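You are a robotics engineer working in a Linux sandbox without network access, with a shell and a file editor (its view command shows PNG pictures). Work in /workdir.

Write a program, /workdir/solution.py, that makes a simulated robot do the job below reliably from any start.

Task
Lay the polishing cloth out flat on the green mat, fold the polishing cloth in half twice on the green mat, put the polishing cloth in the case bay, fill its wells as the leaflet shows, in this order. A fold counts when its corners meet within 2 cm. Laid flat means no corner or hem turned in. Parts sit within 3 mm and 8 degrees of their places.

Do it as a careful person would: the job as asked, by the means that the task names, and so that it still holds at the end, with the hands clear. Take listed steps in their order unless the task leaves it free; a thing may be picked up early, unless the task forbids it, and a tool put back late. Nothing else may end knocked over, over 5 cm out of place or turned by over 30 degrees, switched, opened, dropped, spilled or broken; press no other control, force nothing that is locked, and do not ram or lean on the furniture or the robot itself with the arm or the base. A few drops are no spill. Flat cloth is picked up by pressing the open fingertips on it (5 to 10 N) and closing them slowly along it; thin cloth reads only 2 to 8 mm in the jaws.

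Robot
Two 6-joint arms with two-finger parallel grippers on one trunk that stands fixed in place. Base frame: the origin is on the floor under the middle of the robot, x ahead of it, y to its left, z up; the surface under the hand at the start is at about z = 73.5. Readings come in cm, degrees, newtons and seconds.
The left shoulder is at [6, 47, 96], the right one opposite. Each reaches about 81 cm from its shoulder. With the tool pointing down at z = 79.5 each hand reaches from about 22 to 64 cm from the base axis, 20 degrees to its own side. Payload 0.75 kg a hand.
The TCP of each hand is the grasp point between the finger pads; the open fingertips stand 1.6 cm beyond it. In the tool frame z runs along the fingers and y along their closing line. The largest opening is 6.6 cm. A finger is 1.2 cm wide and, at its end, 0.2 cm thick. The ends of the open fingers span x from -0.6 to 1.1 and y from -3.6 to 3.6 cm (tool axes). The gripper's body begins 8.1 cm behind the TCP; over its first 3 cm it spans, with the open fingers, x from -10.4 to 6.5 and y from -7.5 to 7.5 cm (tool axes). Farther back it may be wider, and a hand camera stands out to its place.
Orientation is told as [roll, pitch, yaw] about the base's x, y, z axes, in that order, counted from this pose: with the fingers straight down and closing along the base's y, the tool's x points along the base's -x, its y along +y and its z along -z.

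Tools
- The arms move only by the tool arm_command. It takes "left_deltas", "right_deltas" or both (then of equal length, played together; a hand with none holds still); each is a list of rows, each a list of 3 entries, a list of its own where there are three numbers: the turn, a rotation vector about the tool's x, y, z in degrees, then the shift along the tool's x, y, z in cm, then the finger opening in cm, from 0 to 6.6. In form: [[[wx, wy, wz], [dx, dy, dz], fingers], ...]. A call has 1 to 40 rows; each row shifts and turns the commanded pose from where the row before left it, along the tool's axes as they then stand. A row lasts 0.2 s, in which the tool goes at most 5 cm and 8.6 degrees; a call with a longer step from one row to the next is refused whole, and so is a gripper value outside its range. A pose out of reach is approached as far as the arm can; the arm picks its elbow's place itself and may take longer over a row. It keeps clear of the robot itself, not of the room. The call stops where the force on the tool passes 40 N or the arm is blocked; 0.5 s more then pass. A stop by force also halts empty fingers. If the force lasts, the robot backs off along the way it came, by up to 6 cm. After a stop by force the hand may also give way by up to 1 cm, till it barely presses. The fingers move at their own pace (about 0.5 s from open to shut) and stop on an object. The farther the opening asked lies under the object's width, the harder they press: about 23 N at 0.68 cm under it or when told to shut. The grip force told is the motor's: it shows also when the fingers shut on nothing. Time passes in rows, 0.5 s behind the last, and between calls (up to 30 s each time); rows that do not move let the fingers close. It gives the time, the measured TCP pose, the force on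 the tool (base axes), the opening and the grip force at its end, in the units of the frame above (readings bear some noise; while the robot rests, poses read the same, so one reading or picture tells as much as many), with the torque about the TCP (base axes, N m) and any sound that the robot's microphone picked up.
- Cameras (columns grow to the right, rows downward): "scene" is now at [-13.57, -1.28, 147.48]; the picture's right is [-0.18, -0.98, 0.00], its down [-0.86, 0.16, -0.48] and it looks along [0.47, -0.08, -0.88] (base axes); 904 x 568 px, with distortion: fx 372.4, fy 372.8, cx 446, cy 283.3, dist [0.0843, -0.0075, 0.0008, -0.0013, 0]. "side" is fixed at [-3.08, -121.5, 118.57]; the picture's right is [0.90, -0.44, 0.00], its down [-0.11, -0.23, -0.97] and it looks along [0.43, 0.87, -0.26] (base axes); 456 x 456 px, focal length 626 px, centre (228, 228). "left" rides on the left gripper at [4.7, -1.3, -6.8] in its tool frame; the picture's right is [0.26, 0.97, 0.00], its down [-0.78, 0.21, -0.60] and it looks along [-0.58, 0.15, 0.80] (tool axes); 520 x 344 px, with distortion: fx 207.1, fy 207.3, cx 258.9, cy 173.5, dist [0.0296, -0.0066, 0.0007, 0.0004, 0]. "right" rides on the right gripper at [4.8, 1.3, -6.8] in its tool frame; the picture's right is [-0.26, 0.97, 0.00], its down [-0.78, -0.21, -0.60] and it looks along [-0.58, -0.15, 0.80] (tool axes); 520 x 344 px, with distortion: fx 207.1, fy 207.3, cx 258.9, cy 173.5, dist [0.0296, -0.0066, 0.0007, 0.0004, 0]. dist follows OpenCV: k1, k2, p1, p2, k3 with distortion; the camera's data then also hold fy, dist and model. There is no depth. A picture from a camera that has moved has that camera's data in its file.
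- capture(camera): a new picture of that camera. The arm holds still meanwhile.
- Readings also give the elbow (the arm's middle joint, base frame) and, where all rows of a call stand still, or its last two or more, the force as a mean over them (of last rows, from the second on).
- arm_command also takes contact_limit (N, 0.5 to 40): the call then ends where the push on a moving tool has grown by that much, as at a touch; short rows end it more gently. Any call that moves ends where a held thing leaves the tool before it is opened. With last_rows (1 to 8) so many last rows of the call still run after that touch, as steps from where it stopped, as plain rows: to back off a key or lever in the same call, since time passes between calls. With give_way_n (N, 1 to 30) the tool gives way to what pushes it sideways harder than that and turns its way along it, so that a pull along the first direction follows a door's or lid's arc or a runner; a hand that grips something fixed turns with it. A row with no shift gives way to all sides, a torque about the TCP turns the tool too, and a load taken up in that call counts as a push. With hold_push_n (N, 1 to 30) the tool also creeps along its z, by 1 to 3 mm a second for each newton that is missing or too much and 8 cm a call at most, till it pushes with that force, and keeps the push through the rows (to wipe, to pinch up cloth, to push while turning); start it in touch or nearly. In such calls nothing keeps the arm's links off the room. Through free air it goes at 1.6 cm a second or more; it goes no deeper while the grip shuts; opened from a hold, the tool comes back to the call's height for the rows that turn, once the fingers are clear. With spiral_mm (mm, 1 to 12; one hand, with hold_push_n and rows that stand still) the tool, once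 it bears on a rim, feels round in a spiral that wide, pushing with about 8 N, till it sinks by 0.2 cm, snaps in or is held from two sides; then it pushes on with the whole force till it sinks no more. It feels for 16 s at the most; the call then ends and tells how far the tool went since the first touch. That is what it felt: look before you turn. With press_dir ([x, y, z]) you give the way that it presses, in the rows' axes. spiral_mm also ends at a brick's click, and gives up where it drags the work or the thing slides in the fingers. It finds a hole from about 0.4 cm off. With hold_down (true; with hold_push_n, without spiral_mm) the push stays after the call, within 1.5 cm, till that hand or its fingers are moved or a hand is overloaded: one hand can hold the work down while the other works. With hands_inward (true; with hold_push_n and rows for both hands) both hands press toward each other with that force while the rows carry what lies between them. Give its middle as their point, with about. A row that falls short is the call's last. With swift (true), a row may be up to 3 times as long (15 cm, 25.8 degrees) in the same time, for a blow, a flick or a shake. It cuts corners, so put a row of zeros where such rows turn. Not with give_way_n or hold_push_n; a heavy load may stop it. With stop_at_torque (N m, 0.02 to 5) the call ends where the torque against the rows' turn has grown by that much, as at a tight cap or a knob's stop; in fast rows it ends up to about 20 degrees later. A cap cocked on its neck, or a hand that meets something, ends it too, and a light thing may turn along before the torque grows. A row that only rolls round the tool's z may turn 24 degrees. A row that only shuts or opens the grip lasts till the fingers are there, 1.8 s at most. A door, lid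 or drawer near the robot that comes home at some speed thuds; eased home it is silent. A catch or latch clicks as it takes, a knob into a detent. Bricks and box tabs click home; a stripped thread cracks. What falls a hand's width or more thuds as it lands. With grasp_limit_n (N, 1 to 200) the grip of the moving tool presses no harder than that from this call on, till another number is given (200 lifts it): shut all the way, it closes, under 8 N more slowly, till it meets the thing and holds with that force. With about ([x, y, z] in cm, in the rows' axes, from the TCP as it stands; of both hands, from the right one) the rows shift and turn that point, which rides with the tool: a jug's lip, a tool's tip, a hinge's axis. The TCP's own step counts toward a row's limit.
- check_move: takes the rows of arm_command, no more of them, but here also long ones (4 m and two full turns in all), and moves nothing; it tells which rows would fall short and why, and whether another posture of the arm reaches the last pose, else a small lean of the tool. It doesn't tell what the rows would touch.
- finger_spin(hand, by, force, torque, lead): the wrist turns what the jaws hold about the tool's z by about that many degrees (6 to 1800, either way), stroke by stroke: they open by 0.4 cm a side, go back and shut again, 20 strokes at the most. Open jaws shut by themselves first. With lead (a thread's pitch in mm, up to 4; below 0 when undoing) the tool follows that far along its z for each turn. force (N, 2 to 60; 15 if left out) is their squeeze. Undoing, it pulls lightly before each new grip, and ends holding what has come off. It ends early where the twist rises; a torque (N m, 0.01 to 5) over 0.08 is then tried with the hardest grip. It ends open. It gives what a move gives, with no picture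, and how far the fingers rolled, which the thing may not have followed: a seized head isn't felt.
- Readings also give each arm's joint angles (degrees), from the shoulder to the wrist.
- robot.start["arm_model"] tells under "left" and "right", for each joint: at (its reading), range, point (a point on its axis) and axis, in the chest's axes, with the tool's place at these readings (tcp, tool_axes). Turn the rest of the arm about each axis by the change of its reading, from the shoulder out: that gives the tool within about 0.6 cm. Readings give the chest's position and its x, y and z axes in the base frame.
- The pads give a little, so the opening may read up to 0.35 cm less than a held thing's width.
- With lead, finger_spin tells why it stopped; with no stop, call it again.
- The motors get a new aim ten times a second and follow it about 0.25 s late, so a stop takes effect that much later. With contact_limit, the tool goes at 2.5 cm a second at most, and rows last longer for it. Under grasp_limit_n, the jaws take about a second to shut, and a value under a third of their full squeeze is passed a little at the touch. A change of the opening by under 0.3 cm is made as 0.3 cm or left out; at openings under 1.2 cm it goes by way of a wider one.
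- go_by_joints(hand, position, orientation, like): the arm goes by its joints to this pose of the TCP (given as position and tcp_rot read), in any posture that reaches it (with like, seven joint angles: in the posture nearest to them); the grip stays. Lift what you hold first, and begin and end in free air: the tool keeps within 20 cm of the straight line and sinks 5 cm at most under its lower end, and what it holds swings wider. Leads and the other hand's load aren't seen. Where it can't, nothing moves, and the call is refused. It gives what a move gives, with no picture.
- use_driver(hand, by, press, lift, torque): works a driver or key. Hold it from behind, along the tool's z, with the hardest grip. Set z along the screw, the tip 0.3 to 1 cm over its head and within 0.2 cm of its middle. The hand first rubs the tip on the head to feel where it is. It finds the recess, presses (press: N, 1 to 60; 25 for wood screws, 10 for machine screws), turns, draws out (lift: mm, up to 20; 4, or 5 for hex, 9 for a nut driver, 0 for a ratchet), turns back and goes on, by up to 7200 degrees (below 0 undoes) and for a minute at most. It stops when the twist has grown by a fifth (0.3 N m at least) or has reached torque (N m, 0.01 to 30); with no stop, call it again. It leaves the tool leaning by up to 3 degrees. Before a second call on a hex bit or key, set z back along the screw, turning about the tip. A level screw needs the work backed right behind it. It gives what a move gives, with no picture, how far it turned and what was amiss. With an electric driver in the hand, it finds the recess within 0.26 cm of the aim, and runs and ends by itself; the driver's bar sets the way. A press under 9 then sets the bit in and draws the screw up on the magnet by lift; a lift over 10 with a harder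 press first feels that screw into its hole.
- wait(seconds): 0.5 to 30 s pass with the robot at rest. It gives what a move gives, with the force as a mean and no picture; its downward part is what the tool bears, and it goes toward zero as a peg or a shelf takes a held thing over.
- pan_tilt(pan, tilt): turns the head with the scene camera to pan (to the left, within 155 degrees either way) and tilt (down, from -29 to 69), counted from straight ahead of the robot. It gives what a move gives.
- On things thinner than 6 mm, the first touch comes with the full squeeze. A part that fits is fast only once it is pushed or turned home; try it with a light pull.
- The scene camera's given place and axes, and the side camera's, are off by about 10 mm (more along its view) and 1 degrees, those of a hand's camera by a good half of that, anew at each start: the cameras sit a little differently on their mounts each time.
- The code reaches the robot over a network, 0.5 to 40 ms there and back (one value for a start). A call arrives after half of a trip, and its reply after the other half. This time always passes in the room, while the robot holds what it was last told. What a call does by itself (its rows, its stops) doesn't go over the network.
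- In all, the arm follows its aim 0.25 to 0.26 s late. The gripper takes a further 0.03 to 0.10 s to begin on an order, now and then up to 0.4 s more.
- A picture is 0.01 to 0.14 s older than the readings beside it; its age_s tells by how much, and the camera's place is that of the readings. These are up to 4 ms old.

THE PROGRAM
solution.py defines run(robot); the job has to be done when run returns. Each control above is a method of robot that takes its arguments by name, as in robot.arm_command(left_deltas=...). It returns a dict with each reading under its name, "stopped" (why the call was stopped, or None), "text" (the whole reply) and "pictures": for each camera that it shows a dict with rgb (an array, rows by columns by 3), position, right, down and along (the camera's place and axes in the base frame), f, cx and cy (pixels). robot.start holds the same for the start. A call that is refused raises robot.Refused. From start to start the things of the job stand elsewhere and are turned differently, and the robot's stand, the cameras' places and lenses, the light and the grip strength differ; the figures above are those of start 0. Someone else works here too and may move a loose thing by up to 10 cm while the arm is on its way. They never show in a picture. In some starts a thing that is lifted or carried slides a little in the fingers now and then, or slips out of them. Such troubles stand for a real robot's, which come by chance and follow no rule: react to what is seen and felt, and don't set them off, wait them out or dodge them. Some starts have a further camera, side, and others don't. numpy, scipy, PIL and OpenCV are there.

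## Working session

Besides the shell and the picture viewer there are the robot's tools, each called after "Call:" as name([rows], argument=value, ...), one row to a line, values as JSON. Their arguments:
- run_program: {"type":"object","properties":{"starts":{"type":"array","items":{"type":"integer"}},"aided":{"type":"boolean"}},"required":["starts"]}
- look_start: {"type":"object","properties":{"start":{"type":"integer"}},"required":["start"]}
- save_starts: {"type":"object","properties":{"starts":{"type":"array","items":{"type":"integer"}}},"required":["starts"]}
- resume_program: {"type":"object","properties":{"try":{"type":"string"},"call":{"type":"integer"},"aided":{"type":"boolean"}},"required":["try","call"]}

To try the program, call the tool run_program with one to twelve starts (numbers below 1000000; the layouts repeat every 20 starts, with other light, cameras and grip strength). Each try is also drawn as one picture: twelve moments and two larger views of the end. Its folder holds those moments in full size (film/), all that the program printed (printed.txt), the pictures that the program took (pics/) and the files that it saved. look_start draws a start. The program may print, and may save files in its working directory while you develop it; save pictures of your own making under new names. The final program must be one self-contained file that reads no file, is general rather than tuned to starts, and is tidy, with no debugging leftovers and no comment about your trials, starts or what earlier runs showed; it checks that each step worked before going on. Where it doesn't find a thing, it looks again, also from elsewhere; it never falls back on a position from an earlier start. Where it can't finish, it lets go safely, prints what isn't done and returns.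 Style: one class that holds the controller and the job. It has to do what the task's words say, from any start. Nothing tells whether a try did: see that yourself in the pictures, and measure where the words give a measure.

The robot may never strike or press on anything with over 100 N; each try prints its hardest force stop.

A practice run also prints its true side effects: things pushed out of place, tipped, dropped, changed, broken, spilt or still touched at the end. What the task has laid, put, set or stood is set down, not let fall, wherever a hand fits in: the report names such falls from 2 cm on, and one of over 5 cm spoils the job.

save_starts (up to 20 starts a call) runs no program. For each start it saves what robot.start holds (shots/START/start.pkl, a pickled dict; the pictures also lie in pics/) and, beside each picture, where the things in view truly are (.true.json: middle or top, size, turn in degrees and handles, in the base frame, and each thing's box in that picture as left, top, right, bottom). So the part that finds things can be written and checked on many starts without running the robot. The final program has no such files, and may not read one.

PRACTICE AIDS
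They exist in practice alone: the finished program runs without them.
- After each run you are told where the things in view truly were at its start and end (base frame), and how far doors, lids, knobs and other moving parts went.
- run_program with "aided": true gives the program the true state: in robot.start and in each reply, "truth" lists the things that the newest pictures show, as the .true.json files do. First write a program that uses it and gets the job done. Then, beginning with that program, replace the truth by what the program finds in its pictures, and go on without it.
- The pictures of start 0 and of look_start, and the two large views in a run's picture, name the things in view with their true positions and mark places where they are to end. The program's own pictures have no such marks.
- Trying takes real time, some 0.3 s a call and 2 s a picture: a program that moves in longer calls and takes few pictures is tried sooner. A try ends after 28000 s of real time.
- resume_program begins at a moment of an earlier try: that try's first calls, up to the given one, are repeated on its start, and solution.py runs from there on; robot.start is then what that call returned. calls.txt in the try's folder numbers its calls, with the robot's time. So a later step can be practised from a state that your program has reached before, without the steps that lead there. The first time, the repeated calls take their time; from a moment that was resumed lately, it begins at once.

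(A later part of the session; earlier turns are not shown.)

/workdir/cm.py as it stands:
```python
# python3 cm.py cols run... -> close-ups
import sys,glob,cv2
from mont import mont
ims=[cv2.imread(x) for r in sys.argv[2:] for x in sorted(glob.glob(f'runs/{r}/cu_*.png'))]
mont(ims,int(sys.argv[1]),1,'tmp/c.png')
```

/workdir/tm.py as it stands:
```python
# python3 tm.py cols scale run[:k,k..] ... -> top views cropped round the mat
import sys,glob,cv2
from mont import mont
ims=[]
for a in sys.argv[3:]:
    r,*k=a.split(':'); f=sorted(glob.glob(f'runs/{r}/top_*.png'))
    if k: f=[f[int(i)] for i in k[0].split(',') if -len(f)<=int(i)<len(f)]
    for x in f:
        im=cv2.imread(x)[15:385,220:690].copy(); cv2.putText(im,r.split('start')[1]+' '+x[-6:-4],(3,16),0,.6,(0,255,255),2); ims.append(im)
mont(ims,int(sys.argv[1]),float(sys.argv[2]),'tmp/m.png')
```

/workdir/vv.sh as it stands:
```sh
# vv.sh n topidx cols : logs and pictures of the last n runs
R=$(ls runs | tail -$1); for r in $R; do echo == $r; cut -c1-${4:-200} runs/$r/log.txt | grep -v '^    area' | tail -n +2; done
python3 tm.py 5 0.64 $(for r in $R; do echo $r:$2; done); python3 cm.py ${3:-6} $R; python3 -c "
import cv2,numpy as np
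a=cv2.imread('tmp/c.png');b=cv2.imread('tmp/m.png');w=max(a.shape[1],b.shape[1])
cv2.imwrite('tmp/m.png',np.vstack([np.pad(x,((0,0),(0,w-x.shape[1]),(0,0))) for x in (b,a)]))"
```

Call:
resume_program(try="054_start0", call=198, aided=true)

```text
start 0: the program ran to its end; ended at 303 s after 33 calls; force stops 0; side effects: none; picture: runs/055_start0/film.png
truly, at the start (base frame, cm): polishing cloth middle [51.6, 38.3, 74.9], its own corners [[55.9, 45.3, 72.0], [48.5, 39.7, 73.6], [42.5, 30.1, 73.6], [62.6, 35.6, 73.6]], 27% lying open; green mat top [51.0, 6.0, 73.7], turned -90.0 degrees; case bay top [56.5, -25.0, 73.9], turned -90.0 degrees; lens spray middle [32.7, -27.9, 77.9], turned 76.0 degrees; dust blower middle [41.3, -27.2, 77.9], turned -83.0 degrees; swab tube middle [33.1, -17.2, 77.3], turned -169.0 degrees; dusting brush middle [42.0, -33.4, 77.1], turned -109.0 degrees; grease pot middle [41.3, -20.6, 75.3], turned 159.0 degrees; colour filter middle [36.6, -38.0, 75.1], turned -121.0 degrees; colour filter middle [49.2, -49.6, 75.1], turned 172.0 degrees; optics care case middle [56.5, -30.0, 74.7], turned -90.0 degrees; narrow copper plate middle [37.0, -49.5, 74.9], turned -90.0 degrees; wide copper plate middle [37.0, -54.5, 74.9], turned -90.0 degrees; plate rest middle [37.0, -58.5, 74.1], turned 0.0 degrees; wide copper plate middle [37.0, -61.3, 74.9], turned -90.0 degrees; lower cell frame middle [47.0, -60.0, 74.1], turned -90.0 degrees
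truly, at the end (base frame, cm): polishing cloth middle [56.0, -25.0, 75.1], its own corners [[63.9, -17.5, 74.4], [62.9, -19.8, 75.4], [61.5, -18.1, 75.1], [62.3, -20.9, 74.1]], 23% lying open; green mat top [51.0, 6.0, 73.7], turned -90.0 degrees; case bay top [56.5, -25.0, 73.9], turned -90.0 degrees; lens spray middle [32.7, -27.9, 77.9], turned 76.0 degrees; dust blower middle [41.3, -27.2, 77.9], turned -83.0 degrees; swab tube middle [33.1, -17.2, 77.3], turned -169.0 degrees; dusting brush middle [42.0, -33.4, 77.1], turned -109.0 degrees; grease pot middle [41.3, -20.6, 75.3], turned 159.0 degrees; colour filter middle [36.6, -38.0, 75.1], turned -121.0 degrees; colour filter middle [49.2, -49.6, 75.1], turned 172.0 degrees; narrow copper plate middle [37.0, -49.5, 74.9], turned -90.0 degrees; wide copper plate middle [37.0, -54.5, 74.9], turned -90.0 degrees; plate rest middle [37.0, -58.5, 74.1], turned 0.0 degrees; wide copper plate middle [37.0, -61.3, 74.9], turned -90.0 degrees; narrow copper plate middle [37.0, -66.7, 74.9], turned -90.0 degrees; lower cell frame middle [47.0, -60.0, 74.1], turned -90.0 degrees
```

Call:
resume_program(try="054_start0", call=198, aided=true)

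```text
start 0: the program ran to its end; ended at 297 s after 30 calls; force stops 0; side effects: none; picture: runs/056_start0/film.png
truly, at the start (base frame, cm): polishing cloth middle [51.6, 38.3, 74.9], its own corners [[55.9, 45.3, 72.0], [48.5, 39.7, 73.6], [42.5, 30.1, 73.6], [62.6, 35.6, 73.6]], 27% lying open; green mat top [51.0, 6.0, 73.7], turned -90.0 degrees; case bay top [56.5, -25.0, 73.9], turned -90.0 degrees; lens spray middle [32.7, -27.9, 77.9], turned 76.0 degrees; dust blower middle [41.3, -27.2, 77.9], turned -83.0 degrees; swab tube middle [33.1, -17.2, 77.3], turned -169.0 degrees; dusting brush middle [42.0, -33.4, 77.1], turned -109.0 degrees; grease pot middle [41.3, -20.6, 75.3], turned 159.0 degrees; colour filter middle [36.6, -38.0, 75.1], turned -121.0 degrees; colour filter middle [49.2, -49.6, 75.1], turned 172.0 degrees; optics care case middle [56.5, -30.0, 74.7], turned -90.0 degrees; narrow copper plate middle [37.0, -49.5, 74.9], turned -90.0 degrees; wide copper plate middle [37.0, -54.5, 74.9], turned -90.0 degrees; plate rest middle [37.0, -58.5, 74.1], turned 0.0 degrees; wide copper plate middle [37.0, -61.3, 74.9], turned -90.0 degrees; lower cell frame middle [47.0, -60.0, 74.1], turned -90.0 degrees
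truly, at the end (base frame, cm): polishing cloth middle [56.5, -24.3, 75.0], its own corners [[51.7, -15.5, 74.9], [51.3, -17.4, 74.8], [50.8, -18.5, 74.8], [50.5, -16.8, 74.0]], 22% lying open; green mat top [51.0, 6.0, 73.7], turned -90.0 degrees; case bay top [56.5, -25.0, 73.9], turned -90.0 degrees; lens spray middle [32.7, -27.9, 77.9], turned 76.0 degrees; dust blower middle [41.3, -27.2, 77.9], turned -83.0 degrees; swab tube middle [33.1, -17.2, 77.3], turned -169.0 degrees; dusting brush middle [42.0, -33.4, 77.1], turned -109.0 degrees; grease pot middle [41.3, -20.6, 75.3], turned 159.0 degrees; colour filter middle [36.6, -38.0, 75.1], turned -121.0 degrees; colour filter middle [49.2, -49.6, 75.1], turned 172.0 degrees; narrow copper plate middle [37.0, -49.5, 74.9], turned -90.0 degrees; wide copper plate middle [37.0, -54.5, 74.9], turned -90.0 degrees; plate rest middle [37.0, -58.5, 74.1], turned 0.0 degrees; wide copper plate middle [37.0, -61.3, 74.9], turned -90.0 degrees; narrow copper plate middle [37.0, -66.7, 74.9], turned -90.0 degrees; lower cell frame middle [47.0, -60.0, 74.1], turned -90.0 degrees
```

```bash
cd /workdir; sh vv.sh 2 -4,-3,-1 6 200
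```

```text
== 055_start0
edge -0.62 30
[212] pressed t=274.8 | r at [-14.6  -7.    0.3] lag [-0.4 -0.2 -1. ] yaw 99 lean 0 F [-8.4, -12.0, 10.6] op 5.52 gf 0.0
[215] up t=282.3 | r at [-14.8  -7.6   1.2] lag [0.  0.5 1.4] yaw 99 lean 2 F [4.4, 8.1, -5.1] op 0.3 gf 22.6
[217] SNAP 15 up t=282.3 [[-2.5, 0.6, 0.5], [-4.1, -0.5, 1.0], [-5.1, 0.2, 1.1], [-2.3, -0.1, 0.1]] top 77.7 open 0.24
SPREAD 3d 2.99 2d 2.82
[219] SNAP 16 hung t=284.8 [[-10.3, -0.1, 1.8], [-7.8, -1.2, 3.2], [-8.2, 0.5, 5.2], [-11.6, -4.5, 1.2]] top 91.3 open 0.08
SPREAD 3d 6.18 2d 4.95
True
True
[223] laid t=294.5 | r at [ -0.1 -31.1   1.4] lag [-0.7  0.2  0.1] yaw 90 lean 10 F [9.3, 4.8, -2.9] op 0.32 gf 22.2
[224] SNAP 17 laid t=294.5 [[12.9, -23.6, 0.8], [11.9, -25.9, 1.7], [10.5, -24.2, 1.5], [11.2, -26.9, 0.4]] top 77.3 open 0.23
[229] SNAP 18 end t=302.4 [[12.9, -23.5, 0.7], [11.9, -25.8, 1.7], [10.5, -24.1, 1.4], [11.3, -26.9, 0.4]] top 77.3 open 0.23
SPREAD 3d 3.77 2d 3.76
== 056_start0
edge -0.62 30
[211] pressed t=274.2 | r at [-14.7  -7.1   0.3] lag [-0.3 -0.1 -0.7] yaw 99 lean 0 F [-8.8, -12.6, 9.3] op 5.52 gf 0.0
[214] up t=277.7 | r at [-14.6  -7.5   1.4] lag [-0.2  0.4  1.2] yaw 99 lean 1 F [7.5, 11.0, -4.9] op 0.35 gf 22.6
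[216] SNAP 15 up t=277.7 [[-2.5, 0.6, 0.5], [-4.0, 0.3, 0.9], [-5.3, 0.7, 1.2], [-2.4, -0.1, 0.1]] top 77.6 open 0.24
SPREAD 3d 3.20 2d 3.01
True
[218] SNAP 16 turned t=282.0 [[-2.4, -2.1, 0.7], [-2.0, -3.3, 1.3], [-2.1, -3.6, 1.8], [-5.1, -5.3, 0.1]] top 78.5 open 0.18
SPREAD 3d 4.23 2d 4.19
True
[220] laid t=286.5 | r at [  5.6 -36.4   1.1] lag [ 0.2 -1.   0.7] yaw -180 lean 1 F [13.7, 7.3, -3.7] op 0.35 gf 23.5
[221] SNAP 17 laid t=286.5 [[1.0, -21.5, 1.4], [0.5, -23.5, 1.2], [0.0, -24.6, 1.2], [-0.4, -22.8, 0.4]] top 77.4 open 0.22
[226] SNAP 18 end t=297.2 [[0.7, -21.5, 1.2], [0.3, -23.4, 1.1], [-0.2, -24.5, 1.1], [-0.5, -22.8, 0.3]] top 76.8 open 0.22
SPREAD 3d 3.13 2d 3.13
```

View /workdir/tmp/m.png

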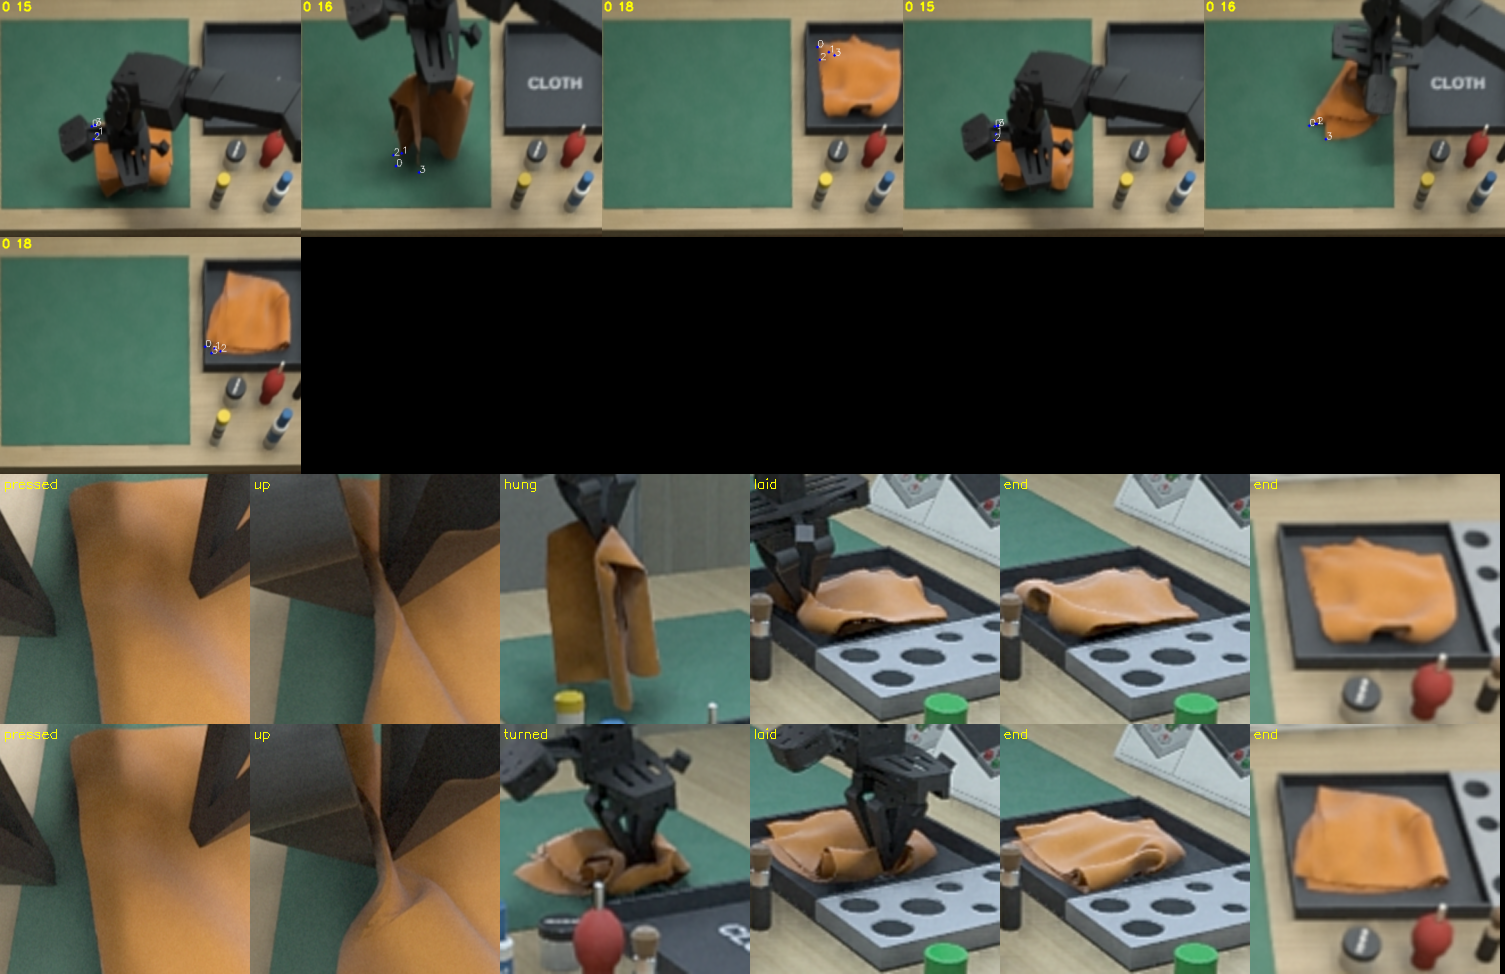

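```bash
cd /workdir; ls; wc -l src/*.py dev.py; cat src/00_head.py src/10_arms.py
```

```text
__pycache__
base.py
cm.py
dev.py
exp.py
fing.py
hm.py
ident.py
kin.py
mont.py
pics
plan1.py
runs
shots
solution.py
src
start0
tm.py
tmp
v.sh
vis.py
vv.sh
  101 src/00_head.py
  196 src/10_arms.py
  230 src/20_cams.py
  101 src/30_cloth_sight.py
  127 src/40_cloth_hand.py
   47 src/50_fold.py
  234 dev.py
 1036 total
"""Lay out and fold a polishing cloth, put it in its case and fill the case's wells.

Lengths are in cm and angles in degrees, in the robot's base frame. A pose is
(point, axes) of the middle between the fingertips, where it truly is.
"""
import re

import cv2
import numpy as np
from scipy.optimize import least_squares
from scipy.spatial.transform import Rotation

HANDS = ("left", "right")
SIDE = {"left": 1, "right": -1}
UP = np.array([0.0, 0.0, 1.0])
TOOL_DOWN = np.diag([-1.0, 1.0, -1.0])
TIP = np.array([0.4, 0.0, 1.6])     # the fingertips, from the TCP in tool axes
UPPER_ARM, FOREARM, HAND = 30.6, 30.0, 20.0
OPEN = 6.6

TABLE_Z = 73.5
MAT_Z = 73.7
TRAVEL_Z = 88.0                     # fingertips at this height clear all that stands on the table
MAT = 37.0                          # side of the green mat
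CLOTH = 30.0                        # side of the cloth


def vec(*values):
    return np.array(values, float)


def norm(v):
    return np.linalg.norm(v, axis=-1)


def unit(v):
    return v / np.maximum(norm(v), 1e-9)[..., None]


def turn(rotvec):
    return Rotation.from_rotvec(rotvec, degrees=True).as_matrix()


def rotvec(matrix):
    return Rotation.from_matrix(matrix).as_rotvec(degrees=True)


def heading(v):
    return np.degrees(np.arctan2(v[1], v[0]))


def toward(angle):
    return vec(np.cos(np.radians(angle)), np.sin(np.radians(angle)), 0)


def wrap(angle, period=360.0):
    return (angle + period / 2) % period - period / 2


def at_height(point, z):
    return vec(point[0], point[1], z)


def yaw_of(axes):
    """The yaw of a tool once it is stood upright the shortest way."""
    upright = turn(unit(np.cross(axes[:, 2], -UP)) * lean_of(axes)) @ axes
    return heading(-upright[:, 0])


def lean_of(axes):
    return np.degrees(np.arccos(np.clip(-axes[2, 2], -1, 1)))


def tool_axes(yaw, lean=0.0):
    """Fingers down, leaning forward along yaw, closing level and across it."""
    return turn(UP * yaw) @ turn(vec(0, -lean, 0)) @ TOOL_DOWN


class Job:
    """The controller and the job."""

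    def __init__(self, robot):
        self.robot = robot
        self.reading = robot.start
        self.shoulder = {h: np.add(robot.start["arm_model"][h]["point"][1], robot.start["chest position"])
                         for h in HANDS}
        self.command = {h: self.read_tcp(h) for h in HANDS}
        self.opening = {h: OPEN for h in HANDS}
        self.arm_errors = {h: [] for h in HANDS}
        self.told_mount, self.mount = {}, {}
        for h in HANDS:
            camera = self.camera_of(robot.start["pictures"][h])
            point, axes = self.command[h]
            self.told_mount[h] = (axes.T @ (camera["at"] - point) - TIP, axes.T @ camera["axes"])
            self.mount[h] = self.told_mount[h]
        self.gains = {name: np.ones(3) for name in HANDS + ("scene",)}
        self.head_error = np.zeros(6)
        self.mat, self.mat_axes = None, np.eye(3)
        self.grip_turn = {h: 0 for h in HANDS}
        self.done = []

    # ------------------------------------------------------------------ arms

    def read_tcp(self, hand):
        angles = self.reading[hand + "_tcp_rot"]
        axes = Rotation.from_euler("xyz", angles, degrees=True).as_matrix() @ TOOL_DOWN
        return np.array(self.reading[hand + "_position"], float), axes

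    def arm_plane(self, hand, point, axes):
        """The turn into the arm's upright plane, and a key for how near two postures are."""
        wrist = point - HAND * axes[:, 2]
        return turn(UP * heading(wrist - self.shoulder[hand])), np.r_[point, wrist]

    def arm_error(self, hand, point, axes):
        """Shift and turn from a read pose to the true one, smoothed over all sightings."""
        if not self.arm_errors[hand]:
            return np.zeros(3), np.eye(3)
        plane, key = self.arm_plane(hand, point, axes)
        keys, errors = (np.array(column) for column in zip(*self.arm_errors[hand][-40:]))

        def likeness(a):
            return 4 + np.exp(-(norm(a - keys) / 45) ** 2)

        error = likeness(key) @ np.linalg.solve(likeness(keys[:, None]) + 0.15 * np.eye(len(keys)), errors)
        return plane @ error[:3], turn(plane @ error[3:])

    def note_arm_error(self, hand, read, true):
        plane, key = self.arm_plane(hand, *read)
        error = np.r_[plane.T @ (true[0] - read[0]), plane.T @ rotvec(true[1] @ read[1].T)]
        self.arm_errors[hand].append((key, error))

    def true_pose(self, hand, point, axes):
        shift, rotation = self.arm_error(hand, point, axes)
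        return point + shift, rotation @ axes

    def tcp_for(self, hand, point, axes):
        shift, rotation = self.arm_error(hand, point, axes)
        axes = rotation.T @ axes
        return point - shift - axes @ TIP, axes

    def pose(self, hand):
        """Where the fingertips are."""
        point, axes = self.read_tcp(hand)
        return self.true_pose(hand, point + axes @ TIP, axes)

    def aim(self, hand):
        """Where the fingertips are told to be."""
        point, axes = self.command[hand]
        return self.true_pose(hand, point + axes @ TIP, axes)

    def reaches(self, hand, point, axes, margin=2.4):
        tcp, axes = self.tcp_for(hand, point, axes)
        wrist = tcp - HAND * axes[:, 2] - self.shoulder[hand]
        span, out = norm(wrist), norm(wrist[:2])
        if not 16 < span < UPPER_ARM + FOREARM - margin:
            return False
        rise = np.arctan2(out, wrist[2]) - np.arccos((UPPER_ARM ** 2 + span ** 2 - FOREARM ** 2)
                                                     / (2 * UPPER_ARM * span))
        elbow = UPPER_ARM * (toward(heading(wrist)) * np.sin(rise) + UP * np.cos(rise))
        forearm = unit(wrist - elbow)
        bent_down = np.cross(forearm, axes[:, 2]) @ toward(heading(wrist) + 90)
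        return np.degrees(rise) < 81.3 - margin and bent_down > 0.3 and forearm @ axes[:, 2] > -0.5

    def bearing(self, hand, point):
        return heading(point - self.shoulder[hand])

    def leaning(self, hand, point, yaw=None, wish=0):
        """Tool axes with this yaw that lean away from the shoulder as near to the wish as the reach allows."""
        out = self.bearing(hand, point)
        for lean in np.r_[np.arange(wish, 85, 2), np.arange(wish - 2, -1, -2)]:
            axes = turn(toward(out - 90) * lean) @ tool_axes(out if yaw is None else yaw)
            if self.reaches(hand, point, axes):
                return axes
        return None

    def route(self, ways, step=4.0):
        """Rows of TCP poses through the waypoints; each is {hand: (point, axes, opening)}."""
        now = {h: self.command[h] + (self.opening[h],) for way in ways for h in way}
        rows = {h: [] for h in now}
        for way in ways:
            goal = dict(now)
            for h, (point, axes, opening) in way.items():
                pose = now[h][:2] if point is None else self.tcp_for(h, point, axes)
                goal[h] = pose + (now[h][2] if opening is None else opening,)
            turns = {h: rotvec(now[h][1].T @ goal[h][1]) for h in now}
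            count = max(max(norm(goal[h][0] - now[h][0]) / step, norm(turns[h]) / 8.3) for h in now)
            count = max(1, int(np.ceil(count)))
            for h in now:
                rows[h] += [(now[h][0] + (goal[h][0] - now[h][0]) * f, now[h][1] @ turn(turns[h] * f), goal[h][2])
                            for f in np.arange(1, count + 1) / count]
            now = goal
        return rows

    def play(self, rows, **options):
        """Send the rows; False if the robot stopped on the way."""
        for first in range(0, len(next(iter(rows.values()))), 40):
            passed, deltas = {}, {}
            for h in rows:
                passed[h] = [self.command[h] + (self.opening[h],)] + rows[h][first:first + 40]
                deltas[h + "_deltas"] = [[rotvec(a[1].T @ b[1]).tolist(), (a[1].T @ (b[0] - a[0])).tolist(),
                                          float(b[2])] for a, b in zip(passed[h], passed[h][1:])]
            lags = {h: self.command[h][0] - self.read_tcp(h)[0] for h in rows}
            self.reading = self.robot.arm_command(**deltas, **options)
            short = [line for line in self.reading["text"].splitlines() if "short by" in line]
            stop = self.reading["stopped"] or "".join(short)
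            for h in rows:
                point, axes, self.opening[h] = passed[h][-1]
                self.command[h] = (point, axes)
                if stop:
                    self.resume_after_stop(h, passed[h], stop, lags[h])
            if stop:
                return False
        return True

    def resume_after_stop(self, hand, passed, stop, lag):
        """After a stop the command lies on the rows' line, as far as the tool got."""
        found = re.search(r"row (\d+)", stop)
        row = min(int(found.group(1)), len(passed) - 1) if found else len(passed) - 1
        self.opening[hand] = passed[row][2]
        point, axes = self.read_tcp(hand)
        if "now the measured one" in stop and (hand in stop or "hand)" not in stop):
            self.command[hand] = (point, axes)
            return
        best = np.inf
        for a, b in zip(passed[:row], passed[1:row + 1]):
            for f in np.linspace(0, 1, 11):
                pose = (a[0] + (b[0] - a[0]) * f, a[1] @ turn(rotvec(a[1].T @ b[1]) * f))
                miss = norm(pose[0] - point) + 0.05 * norm(rotvec(pose[1].T @ axes))
                if miss < best:
                    best, self.command[hand] = miss, pose
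        if best > 2.5 or hand + " hand out of reach" in stop:
            self.command[hand] = (point + lag, axes)

    def move(self, hand, point, axes=None, opening=None, step=4.0, rest=0, **options):
        axes = self.aim(hand)[1] if axes is None else axes
        ways = [{hand: (point, axes, opening)}] + [{hand: (None, None, None)}] * rest
        return self.play(self.route(ways, step), **options)

    def steer(self, goals, **options):
        """One step to {hand: (point, axes)} that also makes up for how far the hand trails."""
        way = {}
        for h, (point, axes) in goals.items():
            (at, turned), (aim, aimed) = self.pose(h), self.aim(h)
            lag, twist = aim - at, rotvec(aimed @ turned.T)
            way[h] = (point + lag / max(1, norm(lag) / 2.5), turn(twist / max(1, norm(twist) / 7)) @ axes, None)
        return self.play(self.route([way], 1.5), **options)

    def station(self, hand, point=None, axes=None):
        """A pose, by default the present aim, as (point, yaw, least lean) with the yaw as the wrist counts it."""
        if point is None:
            point, axes = self.aim(hand)
        out = self.bearing(hand, point)
        return point, out + wrap(yaw_of(axes) - out), lean_of(axes)

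    def ways_along(self, stations, step=4.6):
        """Waypoints through a list of {hand: station} that lean as the reach needs; None if out of reach."""
        ways = []
        for start, end in zip(stations, stations[1:]):
            count = int(max(max(norm(end[h][0] - start[h][0]) / step, abs(end[h][1] - start[h][1]) / 24) for h in end)) + 1
            for f in np.arange(1, count + 1) / count:
                ways.append({})
                for h in end:
                    point, yaw, least = (u + (v - u) * f for u, v in zip(start[h], end[h]))
                    ways[-1][h] = (point, self.leaning(h, point, yaw, least), None)
                    if ways[-1][h][1] is None:
                        return None
        return ways

    def carry(self, stations, step=2.5, **options):
        """Take the hands together from where they are through a list of {hand: station}."""
        ways = self.ways_along([{h: self.station(h) for h in stations[0]}] + stations, step)
        return ways is not None and self.play(self.route(ways, 4.95), **options)

    def approach(self, poses, opening):
        """Go over everything on the table to {hand: (point, axes)}."""
        start = {h: self.station(h) for h in poses}
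        end = {h: self.station(h, *poses[h]) for h in poses}
        stations = [start]
        if any(norm((end[h][0] - start[h][0])[:2]) > 6 or abs(end[h][1] - start[h][1]) > 30 for h in poses):
            stations += [{h: (at_height(p, max(p[2], TRAVEL_Z)), yaw, lean) for h, (p, yaw, lean) in place.items()}
                         for place in (start, end)]
        ways = (self.ways_along(stations) or []) + [{h: poses[h] + (None,) for h in poses}]
        ways = [{h: way[h][:2] + (opening,) for h in way} for way in ways]
        return self.play(self.route(ways + [{h: (None, None, None) for h in poses}], 4.8))

    def grip(self, openings, **options):
        """Work the fingers through {hand: openings} with the arms still."""
        count = max(len(o) for o in openings.values())
        return self.play({h: [self.command[h] + (o[min(i, len(o) - 1)],) for i in range(count)]
                          for h, o in openings.items()}, **options)

    def parking(self, hand):
        return self.shoulder[hand] + vec(18, 0, 8), tool_axes(-10 * SIDE[hand])

    def park(self, *hands):
        """Raise the hands, then draw them back beside the shoulders."""
        self.approach({h: self.parking(h) for h in hands or HANDS}, OPEN)
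```

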